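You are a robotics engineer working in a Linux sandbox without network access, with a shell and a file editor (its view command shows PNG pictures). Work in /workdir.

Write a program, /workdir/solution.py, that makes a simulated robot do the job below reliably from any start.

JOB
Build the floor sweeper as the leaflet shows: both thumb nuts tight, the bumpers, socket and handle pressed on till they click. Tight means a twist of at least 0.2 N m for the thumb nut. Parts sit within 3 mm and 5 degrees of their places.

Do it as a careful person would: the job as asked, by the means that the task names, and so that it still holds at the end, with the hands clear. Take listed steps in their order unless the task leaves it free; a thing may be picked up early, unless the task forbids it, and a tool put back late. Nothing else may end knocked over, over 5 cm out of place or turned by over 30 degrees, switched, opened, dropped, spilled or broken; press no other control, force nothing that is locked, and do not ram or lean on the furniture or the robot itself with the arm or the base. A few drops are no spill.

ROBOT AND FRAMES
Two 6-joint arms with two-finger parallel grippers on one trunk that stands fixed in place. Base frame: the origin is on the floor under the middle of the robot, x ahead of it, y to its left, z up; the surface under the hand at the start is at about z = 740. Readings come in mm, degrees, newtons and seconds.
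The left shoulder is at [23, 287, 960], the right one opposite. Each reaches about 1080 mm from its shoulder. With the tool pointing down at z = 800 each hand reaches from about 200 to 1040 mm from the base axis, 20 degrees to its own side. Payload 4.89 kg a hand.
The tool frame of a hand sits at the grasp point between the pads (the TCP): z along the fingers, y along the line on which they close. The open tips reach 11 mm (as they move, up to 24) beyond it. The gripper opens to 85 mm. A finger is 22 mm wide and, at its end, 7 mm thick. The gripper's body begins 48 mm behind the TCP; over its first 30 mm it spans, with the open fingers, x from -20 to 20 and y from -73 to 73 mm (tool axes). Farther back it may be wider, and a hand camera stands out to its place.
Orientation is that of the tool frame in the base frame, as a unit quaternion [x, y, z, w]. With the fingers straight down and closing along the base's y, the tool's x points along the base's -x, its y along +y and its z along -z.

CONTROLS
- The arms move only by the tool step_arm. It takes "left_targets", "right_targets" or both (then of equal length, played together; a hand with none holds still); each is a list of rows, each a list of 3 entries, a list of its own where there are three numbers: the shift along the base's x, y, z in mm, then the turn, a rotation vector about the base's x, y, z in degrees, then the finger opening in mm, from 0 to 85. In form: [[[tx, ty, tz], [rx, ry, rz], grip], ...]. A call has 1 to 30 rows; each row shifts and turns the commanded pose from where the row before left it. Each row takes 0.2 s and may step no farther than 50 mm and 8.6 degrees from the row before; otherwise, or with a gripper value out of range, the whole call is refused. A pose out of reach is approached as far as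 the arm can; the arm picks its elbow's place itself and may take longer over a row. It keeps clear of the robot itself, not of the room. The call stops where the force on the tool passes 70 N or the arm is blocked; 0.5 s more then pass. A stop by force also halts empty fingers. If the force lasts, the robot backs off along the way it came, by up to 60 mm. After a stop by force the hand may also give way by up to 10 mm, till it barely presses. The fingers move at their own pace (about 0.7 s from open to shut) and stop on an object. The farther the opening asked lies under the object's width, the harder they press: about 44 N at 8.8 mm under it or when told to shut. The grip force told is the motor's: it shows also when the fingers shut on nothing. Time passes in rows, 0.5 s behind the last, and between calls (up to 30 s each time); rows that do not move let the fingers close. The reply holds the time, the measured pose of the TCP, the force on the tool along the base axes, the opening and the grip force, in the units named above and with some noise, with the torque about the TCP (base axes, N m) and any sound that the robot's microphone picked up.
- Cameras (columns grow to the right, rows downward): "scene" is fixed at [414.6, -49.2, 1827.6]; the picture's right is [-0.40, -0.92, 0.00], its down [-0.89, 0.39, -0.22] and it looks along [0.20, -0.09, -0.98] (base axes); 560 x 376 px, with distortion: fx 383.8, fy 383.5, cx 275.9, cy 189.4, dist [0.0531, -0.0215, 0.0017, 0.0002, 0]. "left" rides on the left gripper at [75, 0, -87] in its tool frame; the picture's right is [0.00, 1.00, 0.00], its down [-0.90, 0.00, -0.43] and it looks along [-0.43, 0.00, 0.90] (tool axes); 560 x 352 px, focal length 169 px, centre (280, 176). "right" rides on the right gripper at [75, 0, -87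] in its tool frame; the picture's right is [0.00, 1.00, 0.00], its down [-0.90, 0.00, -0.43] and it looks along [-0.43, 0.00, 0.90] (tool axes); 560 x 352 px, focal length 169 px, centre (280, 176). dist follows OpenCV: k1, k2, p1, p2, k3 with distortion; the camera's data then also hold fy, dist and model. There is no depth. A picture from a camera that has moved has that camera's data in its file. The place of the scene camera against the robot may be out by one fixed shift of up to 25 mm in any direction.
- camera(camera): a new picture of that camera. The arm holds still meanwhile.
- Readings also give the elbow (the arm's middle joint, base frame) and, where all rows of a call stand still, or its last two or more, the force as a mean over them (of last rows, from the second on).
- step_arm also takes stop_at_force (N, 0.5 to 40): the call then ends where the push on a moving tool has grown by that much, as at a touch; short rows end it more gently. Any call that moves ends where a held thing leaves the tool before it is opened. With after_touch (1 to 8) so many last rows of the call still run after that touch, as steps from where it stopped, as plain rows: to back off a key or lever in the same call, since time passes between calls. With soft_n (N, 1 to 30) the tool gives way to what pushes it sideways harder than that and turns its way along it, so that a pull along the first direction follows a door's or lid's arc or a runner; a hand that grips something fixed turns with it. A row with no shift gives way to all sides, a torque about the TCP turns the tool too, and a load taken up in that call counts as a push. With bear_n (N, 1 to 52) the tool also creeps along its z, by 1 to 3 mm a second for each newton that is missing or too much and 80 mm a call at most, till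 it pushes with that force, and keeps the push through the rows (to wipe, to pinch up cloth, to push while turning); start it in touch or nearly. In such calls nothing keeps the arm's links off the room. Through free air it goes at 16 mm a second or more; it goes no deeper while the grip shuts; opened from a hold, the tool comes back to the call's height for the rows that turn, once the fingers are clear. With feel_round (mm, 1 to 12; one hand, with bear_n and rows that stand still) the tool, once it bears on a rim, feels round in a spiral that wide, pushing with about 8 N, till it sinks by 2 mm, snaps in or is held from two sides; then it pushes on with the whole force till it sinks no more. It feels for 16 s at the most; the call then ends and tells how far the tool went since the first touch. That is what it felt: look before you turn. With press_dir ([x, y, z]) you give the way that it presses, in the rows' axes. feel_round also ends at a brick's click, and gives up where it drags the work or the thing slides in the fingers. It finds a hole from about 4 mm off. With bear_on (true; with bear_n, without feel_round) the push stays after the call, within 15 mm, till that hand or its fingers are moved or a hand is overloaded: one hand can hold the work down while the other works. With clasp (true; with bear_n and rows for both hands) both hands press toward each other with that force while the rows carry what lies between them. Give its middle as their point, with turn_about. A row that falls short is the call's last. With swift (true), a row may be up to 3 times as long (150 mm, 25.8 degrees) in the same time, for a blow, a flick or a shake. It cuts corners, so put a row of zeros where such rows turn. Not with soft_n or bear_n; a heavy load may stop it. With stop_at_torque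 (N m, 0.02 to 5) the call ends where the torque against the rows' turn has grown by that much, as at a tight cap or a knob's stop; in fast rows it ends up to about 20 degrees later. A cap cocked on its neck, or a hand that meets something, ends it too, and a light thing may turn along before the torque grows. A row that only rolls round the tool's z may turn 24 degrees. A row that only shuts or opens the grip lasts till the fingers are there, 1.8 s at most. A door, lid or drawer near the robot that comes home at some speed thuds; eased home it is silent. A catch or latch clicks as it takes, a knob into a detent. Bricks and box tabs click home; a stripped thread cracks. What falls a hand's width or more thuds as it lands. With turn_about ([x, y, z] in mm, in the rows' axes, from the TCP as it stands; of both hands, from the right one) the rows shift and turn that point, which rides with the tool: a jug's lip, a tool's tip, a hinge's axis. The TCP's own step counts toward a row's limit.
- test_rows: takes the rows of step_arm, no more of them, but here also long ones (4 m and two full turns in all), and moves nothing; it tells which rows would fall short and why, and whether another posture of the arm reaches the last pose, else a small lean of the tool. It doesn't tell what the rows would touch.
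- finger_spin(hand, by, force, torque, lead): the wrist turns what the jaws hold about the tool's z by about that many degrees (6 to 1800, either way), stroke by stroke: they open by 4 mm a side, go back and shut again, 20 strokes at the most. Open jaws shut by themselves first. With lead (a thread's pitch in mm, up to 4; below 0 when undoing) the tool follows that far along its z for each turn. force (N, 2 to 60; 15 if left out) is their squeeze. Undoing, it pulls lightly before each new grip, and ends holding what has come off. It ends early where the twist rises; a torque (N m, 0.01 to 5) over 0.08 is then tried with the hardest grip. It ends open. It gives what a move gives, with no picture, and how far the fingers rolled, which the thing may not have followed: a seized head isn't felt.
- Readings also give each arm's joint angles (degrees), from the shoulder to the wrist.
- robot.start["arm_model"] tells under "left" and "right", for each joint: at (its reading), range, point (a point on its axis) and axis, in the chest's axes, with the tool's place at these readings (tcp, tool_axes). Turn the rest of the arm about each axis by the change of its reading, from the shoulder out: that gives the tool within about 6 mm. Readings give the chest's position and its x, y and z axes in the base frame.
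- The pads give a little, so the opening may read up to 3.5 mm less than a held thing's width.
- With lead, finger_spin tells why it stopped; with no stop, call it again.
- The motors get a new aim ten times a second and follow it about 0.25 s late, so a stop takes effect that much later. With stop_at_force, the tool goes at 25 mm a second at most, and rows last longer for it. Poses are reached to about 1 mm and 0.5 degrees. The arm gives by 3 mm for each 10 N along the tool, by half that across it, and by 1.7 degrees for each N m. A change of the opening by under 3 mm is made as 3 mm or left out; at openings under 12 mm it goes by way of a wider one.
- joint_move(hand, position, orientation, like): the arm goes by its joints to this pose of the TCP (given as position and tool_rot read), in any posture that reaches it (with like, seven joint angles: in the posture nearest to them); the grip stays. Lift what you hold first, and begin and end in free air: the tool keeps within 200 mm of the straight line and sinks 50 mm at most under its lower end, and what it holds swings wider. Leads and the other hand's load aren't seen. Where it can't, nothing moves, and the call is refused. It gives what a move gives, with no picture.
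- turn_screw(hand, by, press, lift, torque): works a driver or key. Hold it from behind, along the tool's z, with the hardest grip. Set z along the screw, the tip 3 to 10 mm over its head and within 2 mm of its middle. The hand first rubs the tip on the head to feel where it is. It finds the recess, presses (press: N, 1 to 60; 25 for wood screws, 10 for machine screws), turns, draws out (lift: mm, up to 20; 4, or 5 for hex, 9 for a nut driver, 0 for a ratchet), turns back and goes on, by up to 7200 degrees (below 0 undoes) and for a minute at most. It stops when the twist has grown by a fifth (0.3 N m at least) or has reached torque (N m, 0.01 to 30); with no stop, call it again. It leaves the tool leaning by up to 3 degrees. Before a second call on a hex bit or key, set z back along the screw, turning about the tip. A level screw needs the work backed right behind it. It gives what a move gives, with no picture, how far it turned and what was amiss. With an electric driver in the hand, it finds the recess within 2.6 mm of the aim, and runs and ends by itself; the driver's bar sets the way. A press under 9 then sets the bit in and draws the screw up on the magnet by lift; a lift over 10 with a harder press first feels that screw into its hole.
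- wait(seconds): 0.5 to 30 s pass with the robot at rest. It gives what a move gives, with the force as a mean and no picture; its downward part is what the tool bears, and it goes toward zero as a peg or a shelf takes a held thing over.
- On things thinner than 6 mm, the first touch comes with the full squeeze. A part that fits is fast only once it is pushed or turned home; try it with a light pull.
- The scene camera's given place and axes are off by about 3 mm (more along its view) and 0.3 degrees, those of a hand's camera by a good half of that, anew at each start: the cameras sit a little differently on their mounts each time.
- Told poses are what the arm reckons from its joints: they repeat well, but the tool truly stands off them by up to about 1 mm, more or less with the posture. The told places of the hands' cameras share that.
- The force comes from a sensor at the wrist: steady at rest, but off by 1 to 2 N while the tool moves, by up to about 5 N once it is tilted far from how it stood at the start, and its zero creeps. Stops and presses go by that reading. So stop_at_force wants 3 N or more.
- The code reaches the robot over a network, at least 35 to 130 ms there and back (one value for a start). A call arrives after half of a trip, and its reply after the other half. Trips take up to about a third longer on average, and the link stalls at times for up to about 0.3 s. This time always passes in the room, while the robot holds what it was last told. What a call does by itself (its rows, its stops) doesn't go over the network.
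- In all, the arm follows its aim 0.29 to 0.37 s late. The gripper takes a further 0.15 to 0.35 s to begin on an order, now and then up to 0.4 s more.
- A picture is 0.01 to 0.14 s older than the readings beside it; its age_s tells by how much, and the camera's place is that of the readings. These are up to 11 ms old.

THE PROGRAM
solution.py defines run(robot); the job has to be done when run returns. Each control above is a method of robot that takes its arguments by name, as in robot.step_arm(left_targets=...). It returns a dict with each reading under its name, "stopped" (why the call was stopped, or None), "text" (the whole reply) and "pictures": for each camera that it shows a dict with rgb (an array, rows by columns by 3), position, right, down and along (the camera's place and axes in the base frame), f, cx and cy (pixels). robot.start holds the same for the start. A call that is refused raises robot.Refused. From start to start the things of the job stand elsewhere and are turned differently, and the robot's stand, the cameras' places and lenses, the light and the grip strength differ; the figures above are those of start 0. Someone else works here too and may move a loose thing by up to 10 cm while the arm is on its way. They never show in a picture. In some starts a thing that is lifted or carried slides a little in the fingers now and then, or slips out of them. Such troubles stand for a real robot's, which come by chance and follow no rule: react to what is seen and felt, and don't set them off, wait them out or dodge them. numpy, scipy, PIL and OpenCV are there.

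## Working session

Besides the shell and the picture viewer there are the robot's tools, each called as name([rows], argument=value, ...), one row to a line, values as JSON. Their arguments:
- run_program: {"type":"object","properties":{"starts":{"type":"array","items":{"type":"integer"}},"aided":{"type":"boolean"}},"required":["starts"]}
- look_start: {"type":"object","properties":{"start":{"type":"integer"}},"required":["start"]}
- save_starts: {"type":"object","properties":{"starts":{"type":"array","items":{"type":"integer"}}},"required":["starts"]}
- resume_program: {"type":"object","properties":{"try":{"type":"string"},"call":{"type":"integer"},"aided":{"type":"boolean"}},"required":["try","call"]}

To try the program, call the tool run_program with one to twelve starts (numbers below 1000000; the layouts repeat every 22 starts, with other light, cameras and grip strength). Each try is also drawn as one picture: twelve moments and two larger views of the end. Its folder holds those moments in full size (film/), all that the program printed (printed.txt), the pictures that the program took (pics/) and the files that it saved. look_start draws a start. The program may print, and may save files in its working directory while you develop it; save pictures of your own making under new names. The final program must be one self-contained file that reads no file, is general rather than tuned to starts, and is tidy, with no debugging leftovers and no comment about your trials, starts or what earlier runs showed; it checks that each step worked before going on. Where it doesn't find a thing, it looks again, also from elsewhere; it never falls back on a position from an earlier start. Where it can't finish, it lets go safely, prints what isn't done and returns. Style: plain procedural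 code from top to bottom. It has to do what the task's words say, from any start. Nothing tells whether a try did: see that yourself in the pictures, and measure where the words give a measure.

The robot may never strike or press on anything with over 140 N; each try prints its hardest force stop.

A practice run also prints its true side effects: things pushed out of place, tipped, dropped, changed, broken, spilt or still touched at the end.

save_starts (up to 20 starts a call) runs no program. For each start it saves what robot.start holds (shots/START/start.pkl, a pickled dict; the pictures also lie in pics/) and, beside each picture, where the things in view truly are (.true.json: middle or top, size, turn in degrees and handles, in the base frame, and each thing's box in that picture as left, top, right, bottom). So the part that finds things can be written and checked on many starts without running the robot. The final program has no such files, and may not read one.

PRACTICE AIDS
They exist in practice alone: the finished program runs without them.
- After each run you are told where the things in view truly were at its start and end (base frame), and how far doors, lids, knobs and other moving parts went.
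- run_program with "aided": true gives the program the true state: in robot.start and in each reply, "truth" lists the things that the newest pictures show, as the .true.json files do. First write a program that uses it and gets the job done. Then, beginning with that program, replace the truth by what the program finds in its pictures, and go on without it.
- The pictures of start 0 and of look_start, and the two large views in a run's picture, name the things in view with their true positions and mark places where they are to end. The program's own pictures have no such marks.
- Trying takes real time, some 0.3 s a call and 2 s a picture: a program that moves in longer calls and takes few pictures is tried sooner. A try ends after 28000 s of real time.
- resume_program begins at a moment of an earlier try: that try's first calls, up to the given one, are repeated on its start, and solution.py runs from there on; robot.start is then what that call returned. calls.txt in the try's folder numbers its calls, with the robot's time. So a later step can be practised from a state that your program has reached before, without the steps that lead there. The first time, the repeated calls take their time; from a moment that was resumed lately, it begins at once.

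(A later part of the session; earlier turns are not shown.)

```bash
cd /workdir && cat src/20_vision.py src/30_world.py
```

```text
# ---------------------------------------------------------------- pictures

WOOD = np.array([1.19, 1.0, 0.725])
MOUNT = {}
CAST = {}


def wood_colour(rgb):
    top = cv2.GaussianBlur(rgb[:rgb.shape[0] // 2 + 15], (0, 0), 1.5)
    hue, saturation, value = cv2.split(cv2.cvtColor(top, cv2.COLOR_RGB2HSV))
    wood = (hue > 11) & (hue < 27) & (saturation > 65) & (saturation < 160) & (value > 60)
    return np.median(top[wood], axis=0) if wood.sum() > 500 else WOOD * 120


def soft(value, width):
    return np.clip(0.5 + value / (2 * width), 0, 1)


def paints(image):
    """How much each pixel of a picture, balanced against the wood, looks like each paint."""
    red, green, blue = cv2.split(cv2.GaussianBlur(image, (0, 0), 0.6))
    total = red + green + blue
    light = total / WOOD.sum()
    a, b = (red - green) / (total + 0.15), ((red + green) / 2 - blue) / (total + 0.15)
    warm = 0.55 * a + 0.83 * b
    out = np.zeros(image.shape[:2] + (STEEL,), np.float32)
    out[..., RED] = soft(a - 0.8 * b - 0.035, 0.02) * soft(a - 0.07, 0.02) * soft(light - 0.1, 0.03)
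    out[..., GREEN] = soft(-a - 0.01, 0.02) * soft(b - 0.045, 0.02) * soft(light - 0.12, 0.04)
    out[..., BLUE] = soft(-warm - 0.125, 0.03) * soft(light - 0.1, 0.03)
    out[..., YELLOW] = soft(b + 0.1 * np.clip(light, 0.6, 1.3) - 0.295, 0.03) * np.clip(1 - out.sum(axis=2), 0, 1)
    plain = np.clip(1 - out.sum(axis=2), 0, 1)
    brown = soft(warm - 0.075, 0.025) * soft(light - 0.11, 0.04)
    out[..., BENCH] = plain * brown
    out[..., DARK] = plain * (1 - brown) * soft(0.75 - light, 0.15)
    out[..., WHITE] = plain * (1 - brown) * soft(light - 0.75, 0.15)
    out[..., GREY] = plain * (1 - brown) * soft(light - 0.25, 0.1)
    out[..., BRISTLE] = soft(0.42 - cv2.morphologyEx(light, cv2.MORPH_OPEN, np.ones((5, 5))), 0.12)
    return out


def make_view(picture, hand, tool, gap):
    rgb = picture["rgb"]
    wood = wood_colour(rgb)
    tint = CAST.setdefault(hand, wood / wood[1] / WOOD)
    image = (rgb / (tint * wood[1])).astype(np.float32)
    axes = np.array([picture["right"], picture["down"], picture["along"]], float).T
    return {"hand": hand, "tool": tool, "gap": gap, "image": image, "paint": paints(image),
            "told": pose(picture["position"], Rotation.from_matrix(axes).as_matrix()),
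            "f": picture["f"], "centre": np.array([picture["cx"], picture["cy"]]) - 0.5}


def eye_of(view):
    return view["told"] @ MOUNT[view["hand"]]


def to_pixels(view, points):
    """Pixels of points that are given in the camera's frame."""
    return points[..., :2] / np.maximum(points[..., 2:], 1.0) * view["f"] + view["centre"]


def project(view, points):
    return to_pixels(view, apply(inverse(eye_of(view)), points))


def to_rays(view, pixels):
    """Rays of unit depth in the camera's frame."""
    flat = (pixels - view["centre"]) / view["f"]
    return np.concatenate([flat, np.ones(flat.shape[:-1] + (1,))], axis=-1)


def sample(image, pixels, border=cv2.BORDER_REPLICATE):
    pixels = pixels.astype(np.float32)
    return cv2.remap(image, pixels[..., 0], pixels[..., 1], cv2.INTER_LINEAR, borderMode=border)


def outline_mask(view, bodies, margin=0):
    """The pixels that these (model, pose) bodies cover."""
    mask = np.zeros(view["image"].shape[:2], np.uint8)
    for shape, place in bodies:
        local = inverse(eye_of(view)) @ place
        for corners, _ in shape["solids"]:
            points = apply(local, corners)
            if points[:, 2].min() > 1:
                pixels = np.round(np.clip(to_pixels(view, points), -3000, 3000) * 8).astype(np.int32)
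                cv2.fillConvexPoly(mask, cv2.convexHull(pixels), 1, shift=3)
    return cv2.dilate(mask, np.ones((2 * margin + 1,) * 2, np.uint8)) > 0


def open_pixels(view):
    """1 where the hand's own fingers leave the view free."""
    if "open" not in view:
        free = ~outline_mask(view, [(fingers_model(round(view["gap"])), view["tool"])], 2)
        free[:2], free[-2:], free[:, :2], free[:, -2:] = False, False, False, False
        view["open"] = free.astype(np.float32)
    return view["open"]


# ---------------------------------------------------------------- fitting models to pictures

def visible_edges(view, shape, place, others):
    """The edge samples of a model that show in a view, the paints on their two sides, and which stand alone."""
    local = inverse(eye_of(view)) @ place
    back = inverse(local)
    sight = back[:3, 3] - shape["point"]
    one, two = np.sum(sight * shape["one"], axis=1), np.sum(sight * shape["two"], axis=1)
    crease = (one > 0) & (two > 0) & (np.sum(shape["one"] * shape["two"], axis=1) < 0.5)
    points = apply(local, shape["point"])
    pixels = to_pixels(view, points)
    free = sample(open_pixels(view), pixels[None], cv2.BORDER_CONSTANT)[0] > 0.99
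    along = to_pixels(view, points + shape["tangent"] @ local[:3, :3].T) - pixels
    broad = np.linalg.norm(along, axis=1) * points[:, 2] / view["f"] > 0.35
    index = np.flatnonzero(((one * two < 0) | crease) & free & broad & (points[:, 2] > 20))
    if not len(index):
        return index, None, None
    normal = unit(along[index, ::-1] * [1, -1])
    rays = to_rays(view, pixels[index, None] + normal[:, None] * np.array([-2.2, -0.3, 0.3, 2.2])[:, None])
    rays = rays.reshape(-1, 3)
    depth, paint, facing = cast(shape, back[:3, 3], rays @ back[:3, :3].T)
    own = np.ones(len(rays), bool)
    for other, where in others:
        seen_from = inverse(where) @ eye_of(view)
        ways = rays @ seen_from[:3, :3].T
        miss = np.linalg.norm(np.cross(unit(ways), other["middle"] - seen_from[:3, 3]), axis=1)
        near = np.flatnonzero(miss < other["radius"])
        if len(near):
            far, colour, _ = cast(other, seen_from[:3, 3], ways[near])
            nearer = far < depth[near]
            near = near[nearer]
            depth[near], paint[near], facing[near], own[near] = far[nearer], colour[nearer], 0, False
    depth, paint, own = depth.reshape(-1, 4), paint.reshape(-1, 4), own.reshape(-1, 4)
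    bend = np.linalg.norm(np.diff(facing.reshape(-1, 4, 3), axis=1), axis=2)
    border = np.diff(paint, axis=1) != 0
    lone = np.all((border | (bend > 1.05)) == [False, True, False], axis=1)
    tinted = np.all(border == [False, True, False], axis=1) & np.isin(paint, (YELLOW, BLUE, RED, GREEN)).any(axis=1)
    in_front = depth[:, 1:3].min(axis=1) > 0.96 * points[index, 2] - 1
    keep = (lone & in_front | tinted) & own[:, 1:3].any(axis=1) & (paint != HIDDEN).all(axis=1)
    return index[keep], paint[keep, 1:3], lone[keep]


def find_edges(view, shape, place, others, reach):
    """Searches across each expected edge for the real one; gives model points, normals, pixels and weights."""
    index, sides, lone = visible_edges(view, shape, place, others)
    if not len(index):
        return np.zeros((0, 3)), np.zeros((0, 2)), np.zeros((0, 2)), np.zeros(0)
    points = shape["point"][index]
    pixels = project(view, apply(place, points))
    along = unit(project(view, apply(place, points + shape["tangent"][index])) - pixels)
    normal = along[:, ::-1] * [1, -1]
    offsets = np.arange(-2 * np.ceil(reach) - 4, 2 * np.ceil(reach) + 5) / 2
    line = pixels[:, None] + normal[:, None] * offsets[:, None]
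    colour = sum(sample(view["image"], line + along[:, None] * k) for k in (-1, 0, 1)) / 3
    inward = np.where(np.isin(sides[:, 0], shape["paint"]), -2.0, 2.0)[:, None]
    shading = unit(sample(view["image"], (pixels + normal * inward)[:, None])) * ~lone[:, None, None]
    colour = colour - shading * np.sum(colour * shading, axis=2, keepdims=True)
    slope = np.linalg.norm(ndimage.gaussian_filter1d(colour, 1.2, axis=1, order=1), axis=2) * 2
    looks = np.dstack([sample(view["paint"][..., k:k + 3], line) for k in range(0, STEEL, 3)])
    rows = np.arange(len(index))
    agree = np.ones((len(index), len(offsets) - 8))
    for side, part in ((0, slice(0, -8)), (1, slice(8, None))):
        here, there = sides[:, side], sides[:, 1 - side]
        alike = looks[rows, part, np.clip(here, 0, BRISTLE)]
        unlike = 1 - 0.6 * looks[rows, part, np.clip(there, 0, BRISTLE)] * (there != STEEL)[:, None]
        agree *= np.where((here == NOTHING)[:, None], unlike, np.where((here == STEEL)[:, None], 0.6, 0.1 + 0.9 * alike))
    middle = slope[:, 4:-4]
    peak = (middle >= slope[:, 3:-5]) & (middle > slope[:, 5:-3])
    score = peak * agree * middle ** 2 / (middle ** 2 + 0.06 ** 2)
    best = np.argmax(score * np.sqrt(middle) * np.exp(-0.5 * (offsets[4:-4] / reach) ** 2), axis=1)
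    low, top, high = (slope[rows, best + k] for k in (3, 4, 5))
    fine = np.clip(0.25 * (high - low) / np.maximum(2 * top - low - high, 1e-6), -0.25, 0.25)
    return points, normal, pixels + normal * (offsets[best + 4] + fine)[:, None], score[rows, best]


def edge_rows(view, place, edges, pivot):
    """Edge errors in pixels, and how they change with the body's pose and with the camera's mount."""
    points, normal, found, _ = edges
    eye = eye_of(view)
    world = apply(place, points)
    local = apply(inverse(eye), world)
    error = np.sum((found - to_pixels(view, local)) * normal, axis=1)
    pull = np.column_stack([normal, -np.sum(normal * local[:, :2], axis=1) / local[:, 2]]) * view["f"] / local[:, 2:]
    in_world = pull @ eye[:3, :3].T
    by_body = np.hstack([in_world, np.radians(np.cross(world - pivot[:3, 3], in_world))])
    by_mount = -np.hstack([pull, np.radians(np.cross(local, pull))])
    return error, by_body, by_mount


def nudged(place, step):
    return pose(place[:3, 3] + step[:3], turn(step[3:]) @ place[:3, :3])


def offset_of(place, origin):
    return np.concatenate([place[:3, 3] - origin[:3, 3], turn_of(place[:3, :3] @ origin[:3, :3].T)])


def fit_edges(views, shape, guess, leeway, others=(), reaches=(5, 3, 2, 1.5), pivot=None):
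    """Refines a pose. Leeway is how far the guess may be off along and about the axes of the pivot.

    Gives the pose and the share of the expected edges that were found in place, each axis counting alike.
    """
    origin = pose(apply(guess, shape["middle"])) if pivot is None else pivot
    axes = np.kron(np.eye(2), origin[:3, :3])
    stiffness = axes @ np.diag(1 / np.asarray(leeway, float) ** 2) @ axes.T
    pivot, place, share = origin, guess, 0.0
    for reach in reaches:
        edges = [find_edges(view, shape, place, others, reach) for view in views]
        trust = np.concatenate([found[3] for found in edges] + [[]])
        if len(trust) < 8:
            return place, 0.0
        for _ in range(4):
            rows = [edge_rows(view, place, found, pivot) for view, found in zip(views, edges)]
            error, slope = np.concatenate([r[0] for r in rows]), np.vstack([r[1] for r in rows])
            weight = trust / (1 + (error / (0.4 * reach)) ** 2) ** 1.5
            pivot = nudged(pivot, np.linalg.solve(slope.T @ (slope * weight[:, None]) + stiffness,
                                                  slope.T @ (weight * error) - stiffness @ offset_of(pivot, origin)))
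            place = pivot @ inverse(origin) @ guess
        facing = unit(slope[:, :3] @ place[:3, :3]) ** 2
        vote = facing @ (1 / (facing.sum(axis=0) + 8))
        share = float(vote @ (np.minimum(1, 4 * trust) * np.exp(-0.5 * (error / 0.8) ** 2)) / max(vote.sum(), 1.2))
    return place, share


def fit_mounts(views, shape, guess, leeway, others=(), reaches=(5, 3, 2, 1.5, 1.5)):
    """Fits a body and, with it, how the hand cameras really sit on their mounts."""
    stiffness = np.diag(1 / np.concatenate([leeway, [2, 2, 4, 0.15, 0.15, 0.15] * 2]) ** 2)
    place = guess
    for reach in reaches:
        edges = [find_edges(view, shape, place, others, reach) for view in views]
        for _ in range(4):
            state = np.concatenate([offset_of(place, guess)] + [offset_of(MOUNT[hand], np.eye(4)) for hand in HANDS])
            matrix, vector = stiffness.copy(), -stiffness @ state
            for view, found in zip(views, edges):
                error, by_body, by_mount = edge_rows(view, place, found, place)
                slope = np.hstack([by_body] + [by_mount * (hand == view["hand"]) for hand in HANDS])
                weight = 0.2 * found[3] / (1 + (error / (0.5 * reach)) ** 2) ** 1.5
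                matrix += slope.T @ (slope * weight[:, None])
                vector += slope.T @ (weight * error)
            step = np.linalg.solve(matrix, vector).reshape(3, 6)
            place = nudged(place, step[0])
            for hand, change in zip(HANDS, step[1:]):
                MOUNT[hand] = MOUNT[hand] @ pose(change[:3], turn(change[3:]))
    return place


def paint_table(view, others):
    """For each pixel and paint: 1 where it shows, -1 where it doesn't, little where a known thing explains it."""
    table = np.zeros(view["image"].shape[:2] + (HIDDEN + 1,), np.float32)
    table[..., :STEEL] = 2 * view["paint"] - 1
    for shape, place in others:
        own = set(shape["paint"]) - {BENCH, STEEL, HIDDEN}
        if HIDDEN in shape["paint"] and YELLOW not in own:
            table[outline_mask(view, [(shape, place)], 1)] = 0
        elif own:
            own |= {DARK, WHITE, BRISTLE} if GREY in own else {DARK, BRISTLE} if own & {DARK, BRISTLE} else {BRISTLE}
            covered = outline_mask(view, [(shape, place)], 1)
            table[covered] = np.minimum(table[covered], [0.15 if paint in own else 1 for paint in range(HIDDEN + 1)])
    return table * open_pixels(view)[..., None]


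def paint_score(views, tables, shape, places, count):
    """For each pose, how much of the model's visible skin lies on pixels of its own paint."""
    score, seen = np.zeros(len(places)), np.full(len(places), 1e-6)
    for view, table in zip(views, tables):
        local = (inverse(eye_of(view)) @ places).astype(np.float32)
        points = local[:, :3, :3] @ shape["skin"][:count].T.astype(np.float32) + local[:, :3, 3:]
        normals = local[:, :3, :3] @ shape["skin_normal"][:count].T.astype(np.float32)
        facing = np.maximum(0, -np.sum(points * normals, axis=1) / np.linalg.norm(points, axis=1))
        scale = view["f"] / np.maximum(points[:, 2], 1)
        column = np.clip(points[:, 0] * scale + view["centre"][0] + 0.5, 0, table.shape[1] - 1).astype(int)
        row = np.clip(points[:, 1] * scale + view["centre"][1] + 0.5, 0, table.shape[0] - 1).astype(int)
        value = table[row, column, shape["skin_paint"][:count]]
        score += np.sum(facing * value, axis=1)
        seen += np.sum(facing * (value != 0), axis=1)
    return score, score / seen


def stands_out(views, tables, shape, place):
    """How far the model's paints end where its outline ends."""
    spill, own = [], [paint for paint in range(STEEL) if np.mean(shape["skin_paint"] == paint) > 0.1]
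    for view, table in zip(views, tables):
        inside = outline_mask(view, [(shape, place)], 2)
        ring = (cv2.dilate(inside.astype(np.uint8), np.ones((5, 5), np.uint8)) > 0) & ~inside
        spill.extend(table[ring][:, own].max(axis=1) > 0.3)
< truncated lines 283-337 >
...its axis may lean.
SIGNS = {"chassis": ((GREY,), 65, {15: [UPRIGHT]}),
         "cover": ((RED,), 50, {16: [UPRIGHT]}),
         "pan": ((BLUE,), 26, {16: [UPRIGHT, ON_SIDE, (140, 170)]}),
         "socket": ((GREEN,), 10, {18: [(70, 110), UPRIGHT, (180, 180)]}),
         "roller": ((BRISTLE,), 26, {22: [(85, 95)]}),
         "comb": ((YELLOW,), 14, {24: [UPRIGHT], 4: [ON_SIDE]}),
         "handle": ((DARK,), 10, {180: [UPRIGHT], 12: [ON_SIDE]}),
         "wheel": ((DARK, WHITE), 11, {20: [(20, 55), (80, 90)]}),
         "nut": ((DARK,), 8, {16: [UPRIGHT, (15, 100), (160, 180)]}),
         "bumper": ((WHITE,), 8, {16: [UPRIGHT, (15, 90)]})}


def things(kind, state=None):
    return [thing for thing in THINGS if thing["kind"] == kind and state in (None, thing["state"])]


def add_thing(kind, place, state="loose"):
    THINGS.append({"kind": kind, "shape": SHAPES[kind], "pose": place, "state": state, "tries": 0, "fell": False})
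    return THINGS[-1]


def forget(thing):
    THINGS[:] = [other for other in THINGS if other is not thing]


def middle_of(thing):
    return apply(thing["pose"], thing["shape"]["middle"])


def bodies(*but):
    return [(thing["shape"], thing["pose"]) for thing in THINGS if not any(thing is other for other in but)]


def leeway_of(kind):
    return FLAT if kind == "chassis" else LONG if SHAPES[kind]["radius"] > 40 else FREE


def map_points(height):
    rows, columns = np.mgrid[:MAP_SIZE[0], :MAP_SIZE[1]]
    return np.dstack([MAP_CORNER[0] + rows * CELL, MAP_CORNER[1] + columns * CELL,
                      np.full(rows.shape, ROOM["bench"] + height)])


def map_cells(points):
    cells = np.round((np.asarray(points)[..., :2] - MAP_CORNER) / CELL)
    return np.clip(cells, 0, np.subtract(MAP_SIZE, 1)).astype(np.int32)


def disc(radius):
    return cv2.getStructuringElement(cv2.MORPH_ELLIPSE, (2 * round(radius / CELL) + 1,) * 2)


def mosaic(views, layers, height):
    """One layer of each view, laid on a level plane; steep and near views count most."""
    points, total, weights = map_points(height), 0.0, 1e-9
    for view, layer in zip(views, layers):
        pixels, sight = project(view, points), eye_of(view)[:3, 3] - points
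        far = np.linalg.norm(sight, axis=2)
        weight = sample(open_pixels(view), pixels, cv2.BORDER_CONSTANT) * (300 / far) ** 2
        weight *= np.maximum(sight[..., 2] / far - 0.5, 0) ** 3
        total, weights = total + weight * sample(layer.astype(np.float32), pixels), weights + weight
    return (total / weights).astype(np.float32)


def footprints(shapes, margin):
    mask = np.zeros(MAP_SIZE, np.uint8)
    for shape, place in shapes:
        cv2.fillConvexPoly(mask, cv2.convexHull(map_cells(apply(place, shape["corners"]))[:, ::-1].copy()), 1)
    return cv2.dilate(mask, disc(margin)) > 0


def best_views(views, point, count):
    """The numbers of the views that show a point best."""
    rated = []
    for number, view in enumerate(views):
        sight = eye_of(view)[:3, 3] - point
        if sample(open_pixels(view), project(view, point)[None, None], cv2.BORDER_CONSTANT)[0, 0] > 0.99:
            rated.append((sight @ sight / max(sight[2], 1), number))
    return [number for _, number in sorted(rated)[:count]]


def resting_guesses(kind, spot, lean):
    """Poses in which a part may lie with its middle near a spot and its axis leaning within a range."""
    shape, count = SHAPES[kind], 3000 if kind == "chassis" else 1200
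    turns = np.column_stack([RANDOM.uniform(*lean, count), RANDOM.uniform(0, 360, count)])
    rotations = Rotation.from_euler("xz", turns, degrees=True)
    places = np.tile(np.eye(4), (count, 1, 1))
    places[:, :3, :3] = rotations.as_matrix()
    marked = shape["skin"][shape["skin_paint"] < STEEL]
    scatter = RANDOM.normal(size=(count, 3)) * (3 + 0.05 * shape["radius"])
    places[:, :3, 3] = spot - rotations.apply((marked.min(axis=0) + marked.max(axis=0)) / 2) + scatter
    raised = 0 if kind == "chassis" else RANDOM.uniform(0, support_height(spot) + 10, count)
    places[:, 2, 3] = ROOM["bench"] - (places[:, 2, :3] @ shape["corners"].T).min(axis=1) + raised
    return places


def search_spot(views, tables, kind, spot, leans, others, tries):
    """The best pose of a part near a spot, and its merit. The first range of leans is the usual one."""
    best = (None, -1.0)
    for lean in leans:
        guesses = resting_guesses(kind, spot, lean)
        place, merit = search_pose(views, tables, SHAPES[kind], guesses, leeway_of(kind), others, tries=tries)
        merit *= stands_out(views, tables, SHAPES[kind], place) * (1 if lean is leans[0] else 0.95)
        if merit > best[1]:
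            best = (place, merit)
    return best


def support_height(spot):
    """How high the chassis or the cover stands under a spot."""
    height = 0.0
    for thing in things("chassis") + things("cover"):
        if np.all(np.abs(apply(inverse(thing["pose"]), spot)[:2]) < (105, 80)):
            top = WALL_TOP if thing["kind"] == "chassis" else COVER_TOP
            height = max(height, thing["pose"][2, 3] + top - ROOM["bench"])
    return height


def likely_spots(views, tables, kind, height, area):
    """Where blobs of about a part's paint and size lie, the clearest first."""
    colours, size, _ = SIGNS[kind]
    plan = area * mosaic(views, [soft(table[..., list(colours)].max(axis=2) - 0.4, 0.2) for table in tables], height)
    blobs = cv2.GaussianBlur(plan, (0, 0), size / CELL) - cv2.GaussianBlur(plan, (0, 0), 2 * size / CELL)
    peaks = np.argwhere((blobs == cv2.dilate(blobs, disc(size))) & (blobs > 0.008) & area)
    return [np.append(MAP_CORNER + cell * CELL, ROOM["bench"] + height)
            for cell in sorted(peaks, key=lambda cell: -blobs[tuple(cell)])]


def clashes(kind, place, *but):
    """Whether a part in this pose would lie within a known thing."""
    shape = SHAPES[kind]
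    return any(np.mean(distance_to(there, apply(inverse(where) @ place, shape["skin"])) < 0) > 0.25
               or np.mean(distance_to(shape, apply(inverse(place) @ where, there["skin"])) < 0) > 0.25
               for there, where in bodies(*things("rack"), *things("strip"), *but))


def find_parts(views, kinds, area):
    """Adds missing parts of these kinds that show within an area of the map; tells whether it found any."""
    others = bodies()
    tables = [paint_table(view, others) for view in views]
    found = []
    for kind in kinds:
        missing = COUNTS[kind] - len(things(kind))
        for height, leans in SIGNS[kind][2].items():
            for spot in likely_spots(views, tables, kind, height, area)[:missing + 3 + len(kinds)]:
                chosen = best_views(views, spot, 3)
                if chosen:
                    place, merit = search_spot([views[k] for k in chosen], [tables[k] for k in chosen], kind, spot,
                                               leans, others, 4 // len(leans))
                    found.append((merit * area[tuple(map_cells(place[:3, 3]))], kind, place))
                    log("  cand", kind, spot, place[:3, 3], place[:3, 2], merit, found[-1][0])
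    for merit, kind, place in sorted(found, key=lambda entry: -entry[0] * (1.6 if entry[1] == "wheel" else 1)):
        best = max(entry[0] for entry in found if entry[1] == kind)
        if merit > max(FAR_FIT, best / 2) and len(things(kind)) < COUNTS[kind] and not clashes(kind, place):
            add_thing(kind, place)
            log("found", kind, place[:3, 3], place[:3, 2], merit)
    return len(THINGS) > len(others)


def find_all_parts(views, area, groups=GROUPS):
    for group in groups:
        for _ in range(3):
            missing = [kind for kind in group if len(things(kind)) < COUNTS[kind]]
            if not missing or not find_parts(views, missing, area):
                break


def shows_bench(views, height):
    """The map cells at a height through which some view sees the bare bench."""
    points, seen = map_points(height), False
    for view in views:
        if "bench" not in view:
            wood = ((view["paint"][..., BENCH] > 0.8) & (open_pixels(view) > 0)).astype(np.uint8)
            _, labels, stats, _ = cv2.connectedComponentsWithStats(cv2.erode(wood, np.ones((3, 3), np.uint8)))
            view["bench"] = ((stats[labels, cv2.CC_STAT_AREA] > 400) & (labels > 0)).astype(np.float32)
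        seen = seen | (sample(view["bench"], project(view, points), cv2.BORDER_CONSTANT) > 0.9)
    return seen


def heights_seen(views):
    """How high things may stand on the bench: as high as no view sees the bench through them."""
    standing, height = ndimage.distance_transform_edt(ROOM["top"]) * CELL > 30, np.zeros(MAP_SIZE, np.float32)
    for level in np.arange(12, TALLEST, 12):
        standing &= ndimage.binary_dilation(~shows_bench(views, level), iterations=3)
        height[standing] = level + 12
    return np.maximum(ndimage.minimum_filter(height, 3), height * (height > 80))


def match_plan(layers, pattern, size, yaws, area):
    """The pose on the bench at which a pattern, a function of x and y, matches some maps best."""
    best, cells = (-np.inf, None), round(size / CELL)
    for yaw in yaws:
        local = np.dstack(np.mgrid[-cells:cells + 1, -cells:cells + 1]) * CELL @ turn(Z * yaw)[:2, :2]
        score = area * sum(cv2.filter2D(layer.astype(np.float32), -1, kernel, borderType=cv2.BORDER_CONSTANT)
                           for layer, kernel in zip(layers, pattern(local[..., 0], local[..., 1])))
        cell = np.unravel_index(np.argmax(score), score.shape)
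        if score[cell] > best[0]:
            best = (score[cell], pose([*(MAP_CORNER + np.multiply(cell, CELL)), ROOM["bench"]], turn(Z * yaw)))
    log("pattern", best[0], best[1][:3, 3])
    return best[1]


def board_pattern(kind, x, y):
    """A board is redder than the bench round it, and its pegs and forks are dark."""
    (low_x, low_y, _), (high_x, high_y, _) = SHAPES[kind]["solids"][0][0][[0, -1]]
    beyond = np.max([low_x - x, x - high_x, low_y - y, y - high_y], axis=0)
    inside, around = beyond < 0, (beyond >= 0) & (beyond < 10)
    points = np.column_stack([x.ravel(), y.ravel(), np.full(x.size, 14)])
    pegs = np.zeros(x.shape)
    pegs[inside] = np.abs(distance_to(SHAPES[kind], points[inside.ravel()]) + 2) < 3
    return [inside / inside.sum() - around / around.sum(), 1.5 * pegs / pegs.sum()]


def leaflet_pattern(x, y):
    inside = (x > 0) & (x < 40) & (np.abs(y) < 210)
    around = (x > -20) & (x < 40) & (np.abs(y) < 270) & ~inside
    return [around / around.sum() - inside / inside.sum()]


def add_fixture(kind, views, guess, play, reaches):
    leeway = (play, play, 0.1, 0.02, 0.02, play / 3)
    return add_thing(kind, fit_edges(views, SHAPES[kind], guess, leeway, bodies(), reaches)[0], "fixed")


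def map_bench(views):
    """Finds the wooden top, the leaflet on it and the work place before that leaflet."""
    wood = shows_bench(views, 0).astype(np.uint8)
    _, labels, stats, _ = cv2.connectedComponentsWithStats(cv2.morphologyEx(wood, cv2.MORPH_OPEN, disc(10)))
    cells = np.argwhere(labels == 1 + np.argmax(stats[1:, cv2.CC_STAT_AREA]))
    top = np.zeros(MAP_SIZE, np.uint8)
    cv2.fillConvexPoly(top, cv2.boxPoints(cv2.minAreaRect(cells[:, ::-1].copy())).astype(np.int32), 1)
    ROOM["top"] = top > 0
    x, y, _ = np.moveaxis(map_points(0), 2, 0)
    guess = match_plan([wood], leaflet_pattern, 280, range(-40, 41, 2), ROOM["top"] & (np.abs(y) < STATION / 2))
    leaflet = add_fixture("leaflet", views, guess, 5, (5, 3, 2))
    ROOM["station"] = (np.abs(y - leaflet["pose"][1, 3]) < STATION) & (x > NEAREST) & ~footprints(bodies(), 0)
    ROOM["station"] &= ROOM["top"].any(axis=1, keepdims=True) & (x < x[ROOM["top"]].max() - 15)


def find_boards(views):
    """Adds the two boards, whose forks and pegs the fingers have to miss."""
    images = [cv2.GaussianBlur(view["image"], (0, 0), 0.6) for view in views]
    redness = mosaic(views, [(i[..., 0] + i[..., 2] - 2 * i[..., 1]) / (i.sum(axis=2) + 0.1) for i in images], 8)
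    light = np.log(mosaic(views, [i.sum(axis=2) for i in images], 14) + 0.1)
    wood = (mosaic(views, [view["paint"][..., BENCH] for view in views], 8) > 0.7) & ROOM["station"]
    wood &= ndimage.distance_transform_edt(ROOM["top"]) * CELL > 25
    roomy = ndimage.distance_transform_edt(ROOM["station"]) * CELL
    redness = np.clip((redness - np.median(redness[wood])) / 0.02, -1, 1)
    spots = np.clip((cv2.GaussianBlur(light, (0, 0), 4) - light) / 0.15, -1, 1)
    for kind, size, turns in (("rack", 230, 360), ("strip", 140, 180)):
        bare = wood & ~footprints(bodies(), 4)
        guess = match_plan([redness * bare, spots * bare], functools.partial(board_pattern, kind), size,
                           range(0, turns, 2), roomy > 0.6 * SHAPES[kind]["half"][1])
        add_fixture(kind, [views[k] for k in best_views(views, guess[:3, 3], 4)], guess, 2, (2, 1.5))


def find_racked_parts(views):
    """Adds the combs and the handle if they show in their holders."""
    rack = things("rack")[0]["pose"]
    for kind, at in (("comb", (0, 0, 21)), ("comb", (47, 0, 21)), ("handle", (166, -66, 8))):
        guess = rack @ pose(at, turn(Z * 90))
        tables = [paint_table(view, bodies()) for view in views]
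        place, share = fit_edges(views, SHAPES[kind], guess, (1, 1, 0.3, 0.3, 0.3, 0.5), bodies(), (3, 2))
        shown = paint_score(views, tables, SHAPES[kind], place[None], 400)[1][0]
        if shown > -0.5 and not clashes(kind, place):
            add_thing(kind, place)
            log("found", kind, place[:3, 3], share, shown)


def map_clutter(views):
    """Maps what has no model, on the bench and beyond it, and takes the tall things out of the work place."""
    top, height = ROOM["top"], heights_seen(views)
    height[footprints(bodies(), 25)] = 0
    _, labels, stats, _ = cv2.connectedComponentsWithStats((height > 70).astype(np.uint8))
    foreign = (labels > 0) & (stats[labels, cv2.CC_STAT_WIDTH:cv2.CC_STAT_AREA].max(axis=2) * CELL > 60)
    ROOM["station"] &= cv2.dilate(foreign.astype(np.uint8), disc(10)) == 0
    rows = np.flatnonzero(top.any(axis=1))
    beside = np.clip((ndimage.distance_transform_edt(~top) * CELL - 170) * 2.5, 0, TALLEST)
    beside[:(rows[0] + rows[-1]) // 2] = np.minimum(beside[:(rows[0] + rows[-1]) // 2], 40)
    ROOM["height"] = np.maximum(height, beside)
    ROOM["height"][:round((NEAREST + 60 - MAP_CORNER[0]) / CELL)] = 0
    ROOM["height"][rows[-1] + 1:] = 3 * TALLEST


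def spread_clutter():
    """Turns the heights of all that has no model into a distance field."""
    step = round(VOXEL / CELL)
    parts = [(thing["shape"], thing["pose"]) for thing in THINGS if thing["state"] != "fixed"]
    ROOM["height"][footprints(parts, 18) & ROOM["station"]] = 0
    free = np.arange(0, 2 * TALLEST, VOXEL) >= ndimage.maximum_filter(ROOM["height"], step)[::step, ::step, None]
    ROOM["clutter"] = ndimage.distance_transform_edt(free).astype(np.float32) * VOXEL - VOXEL / 2
```

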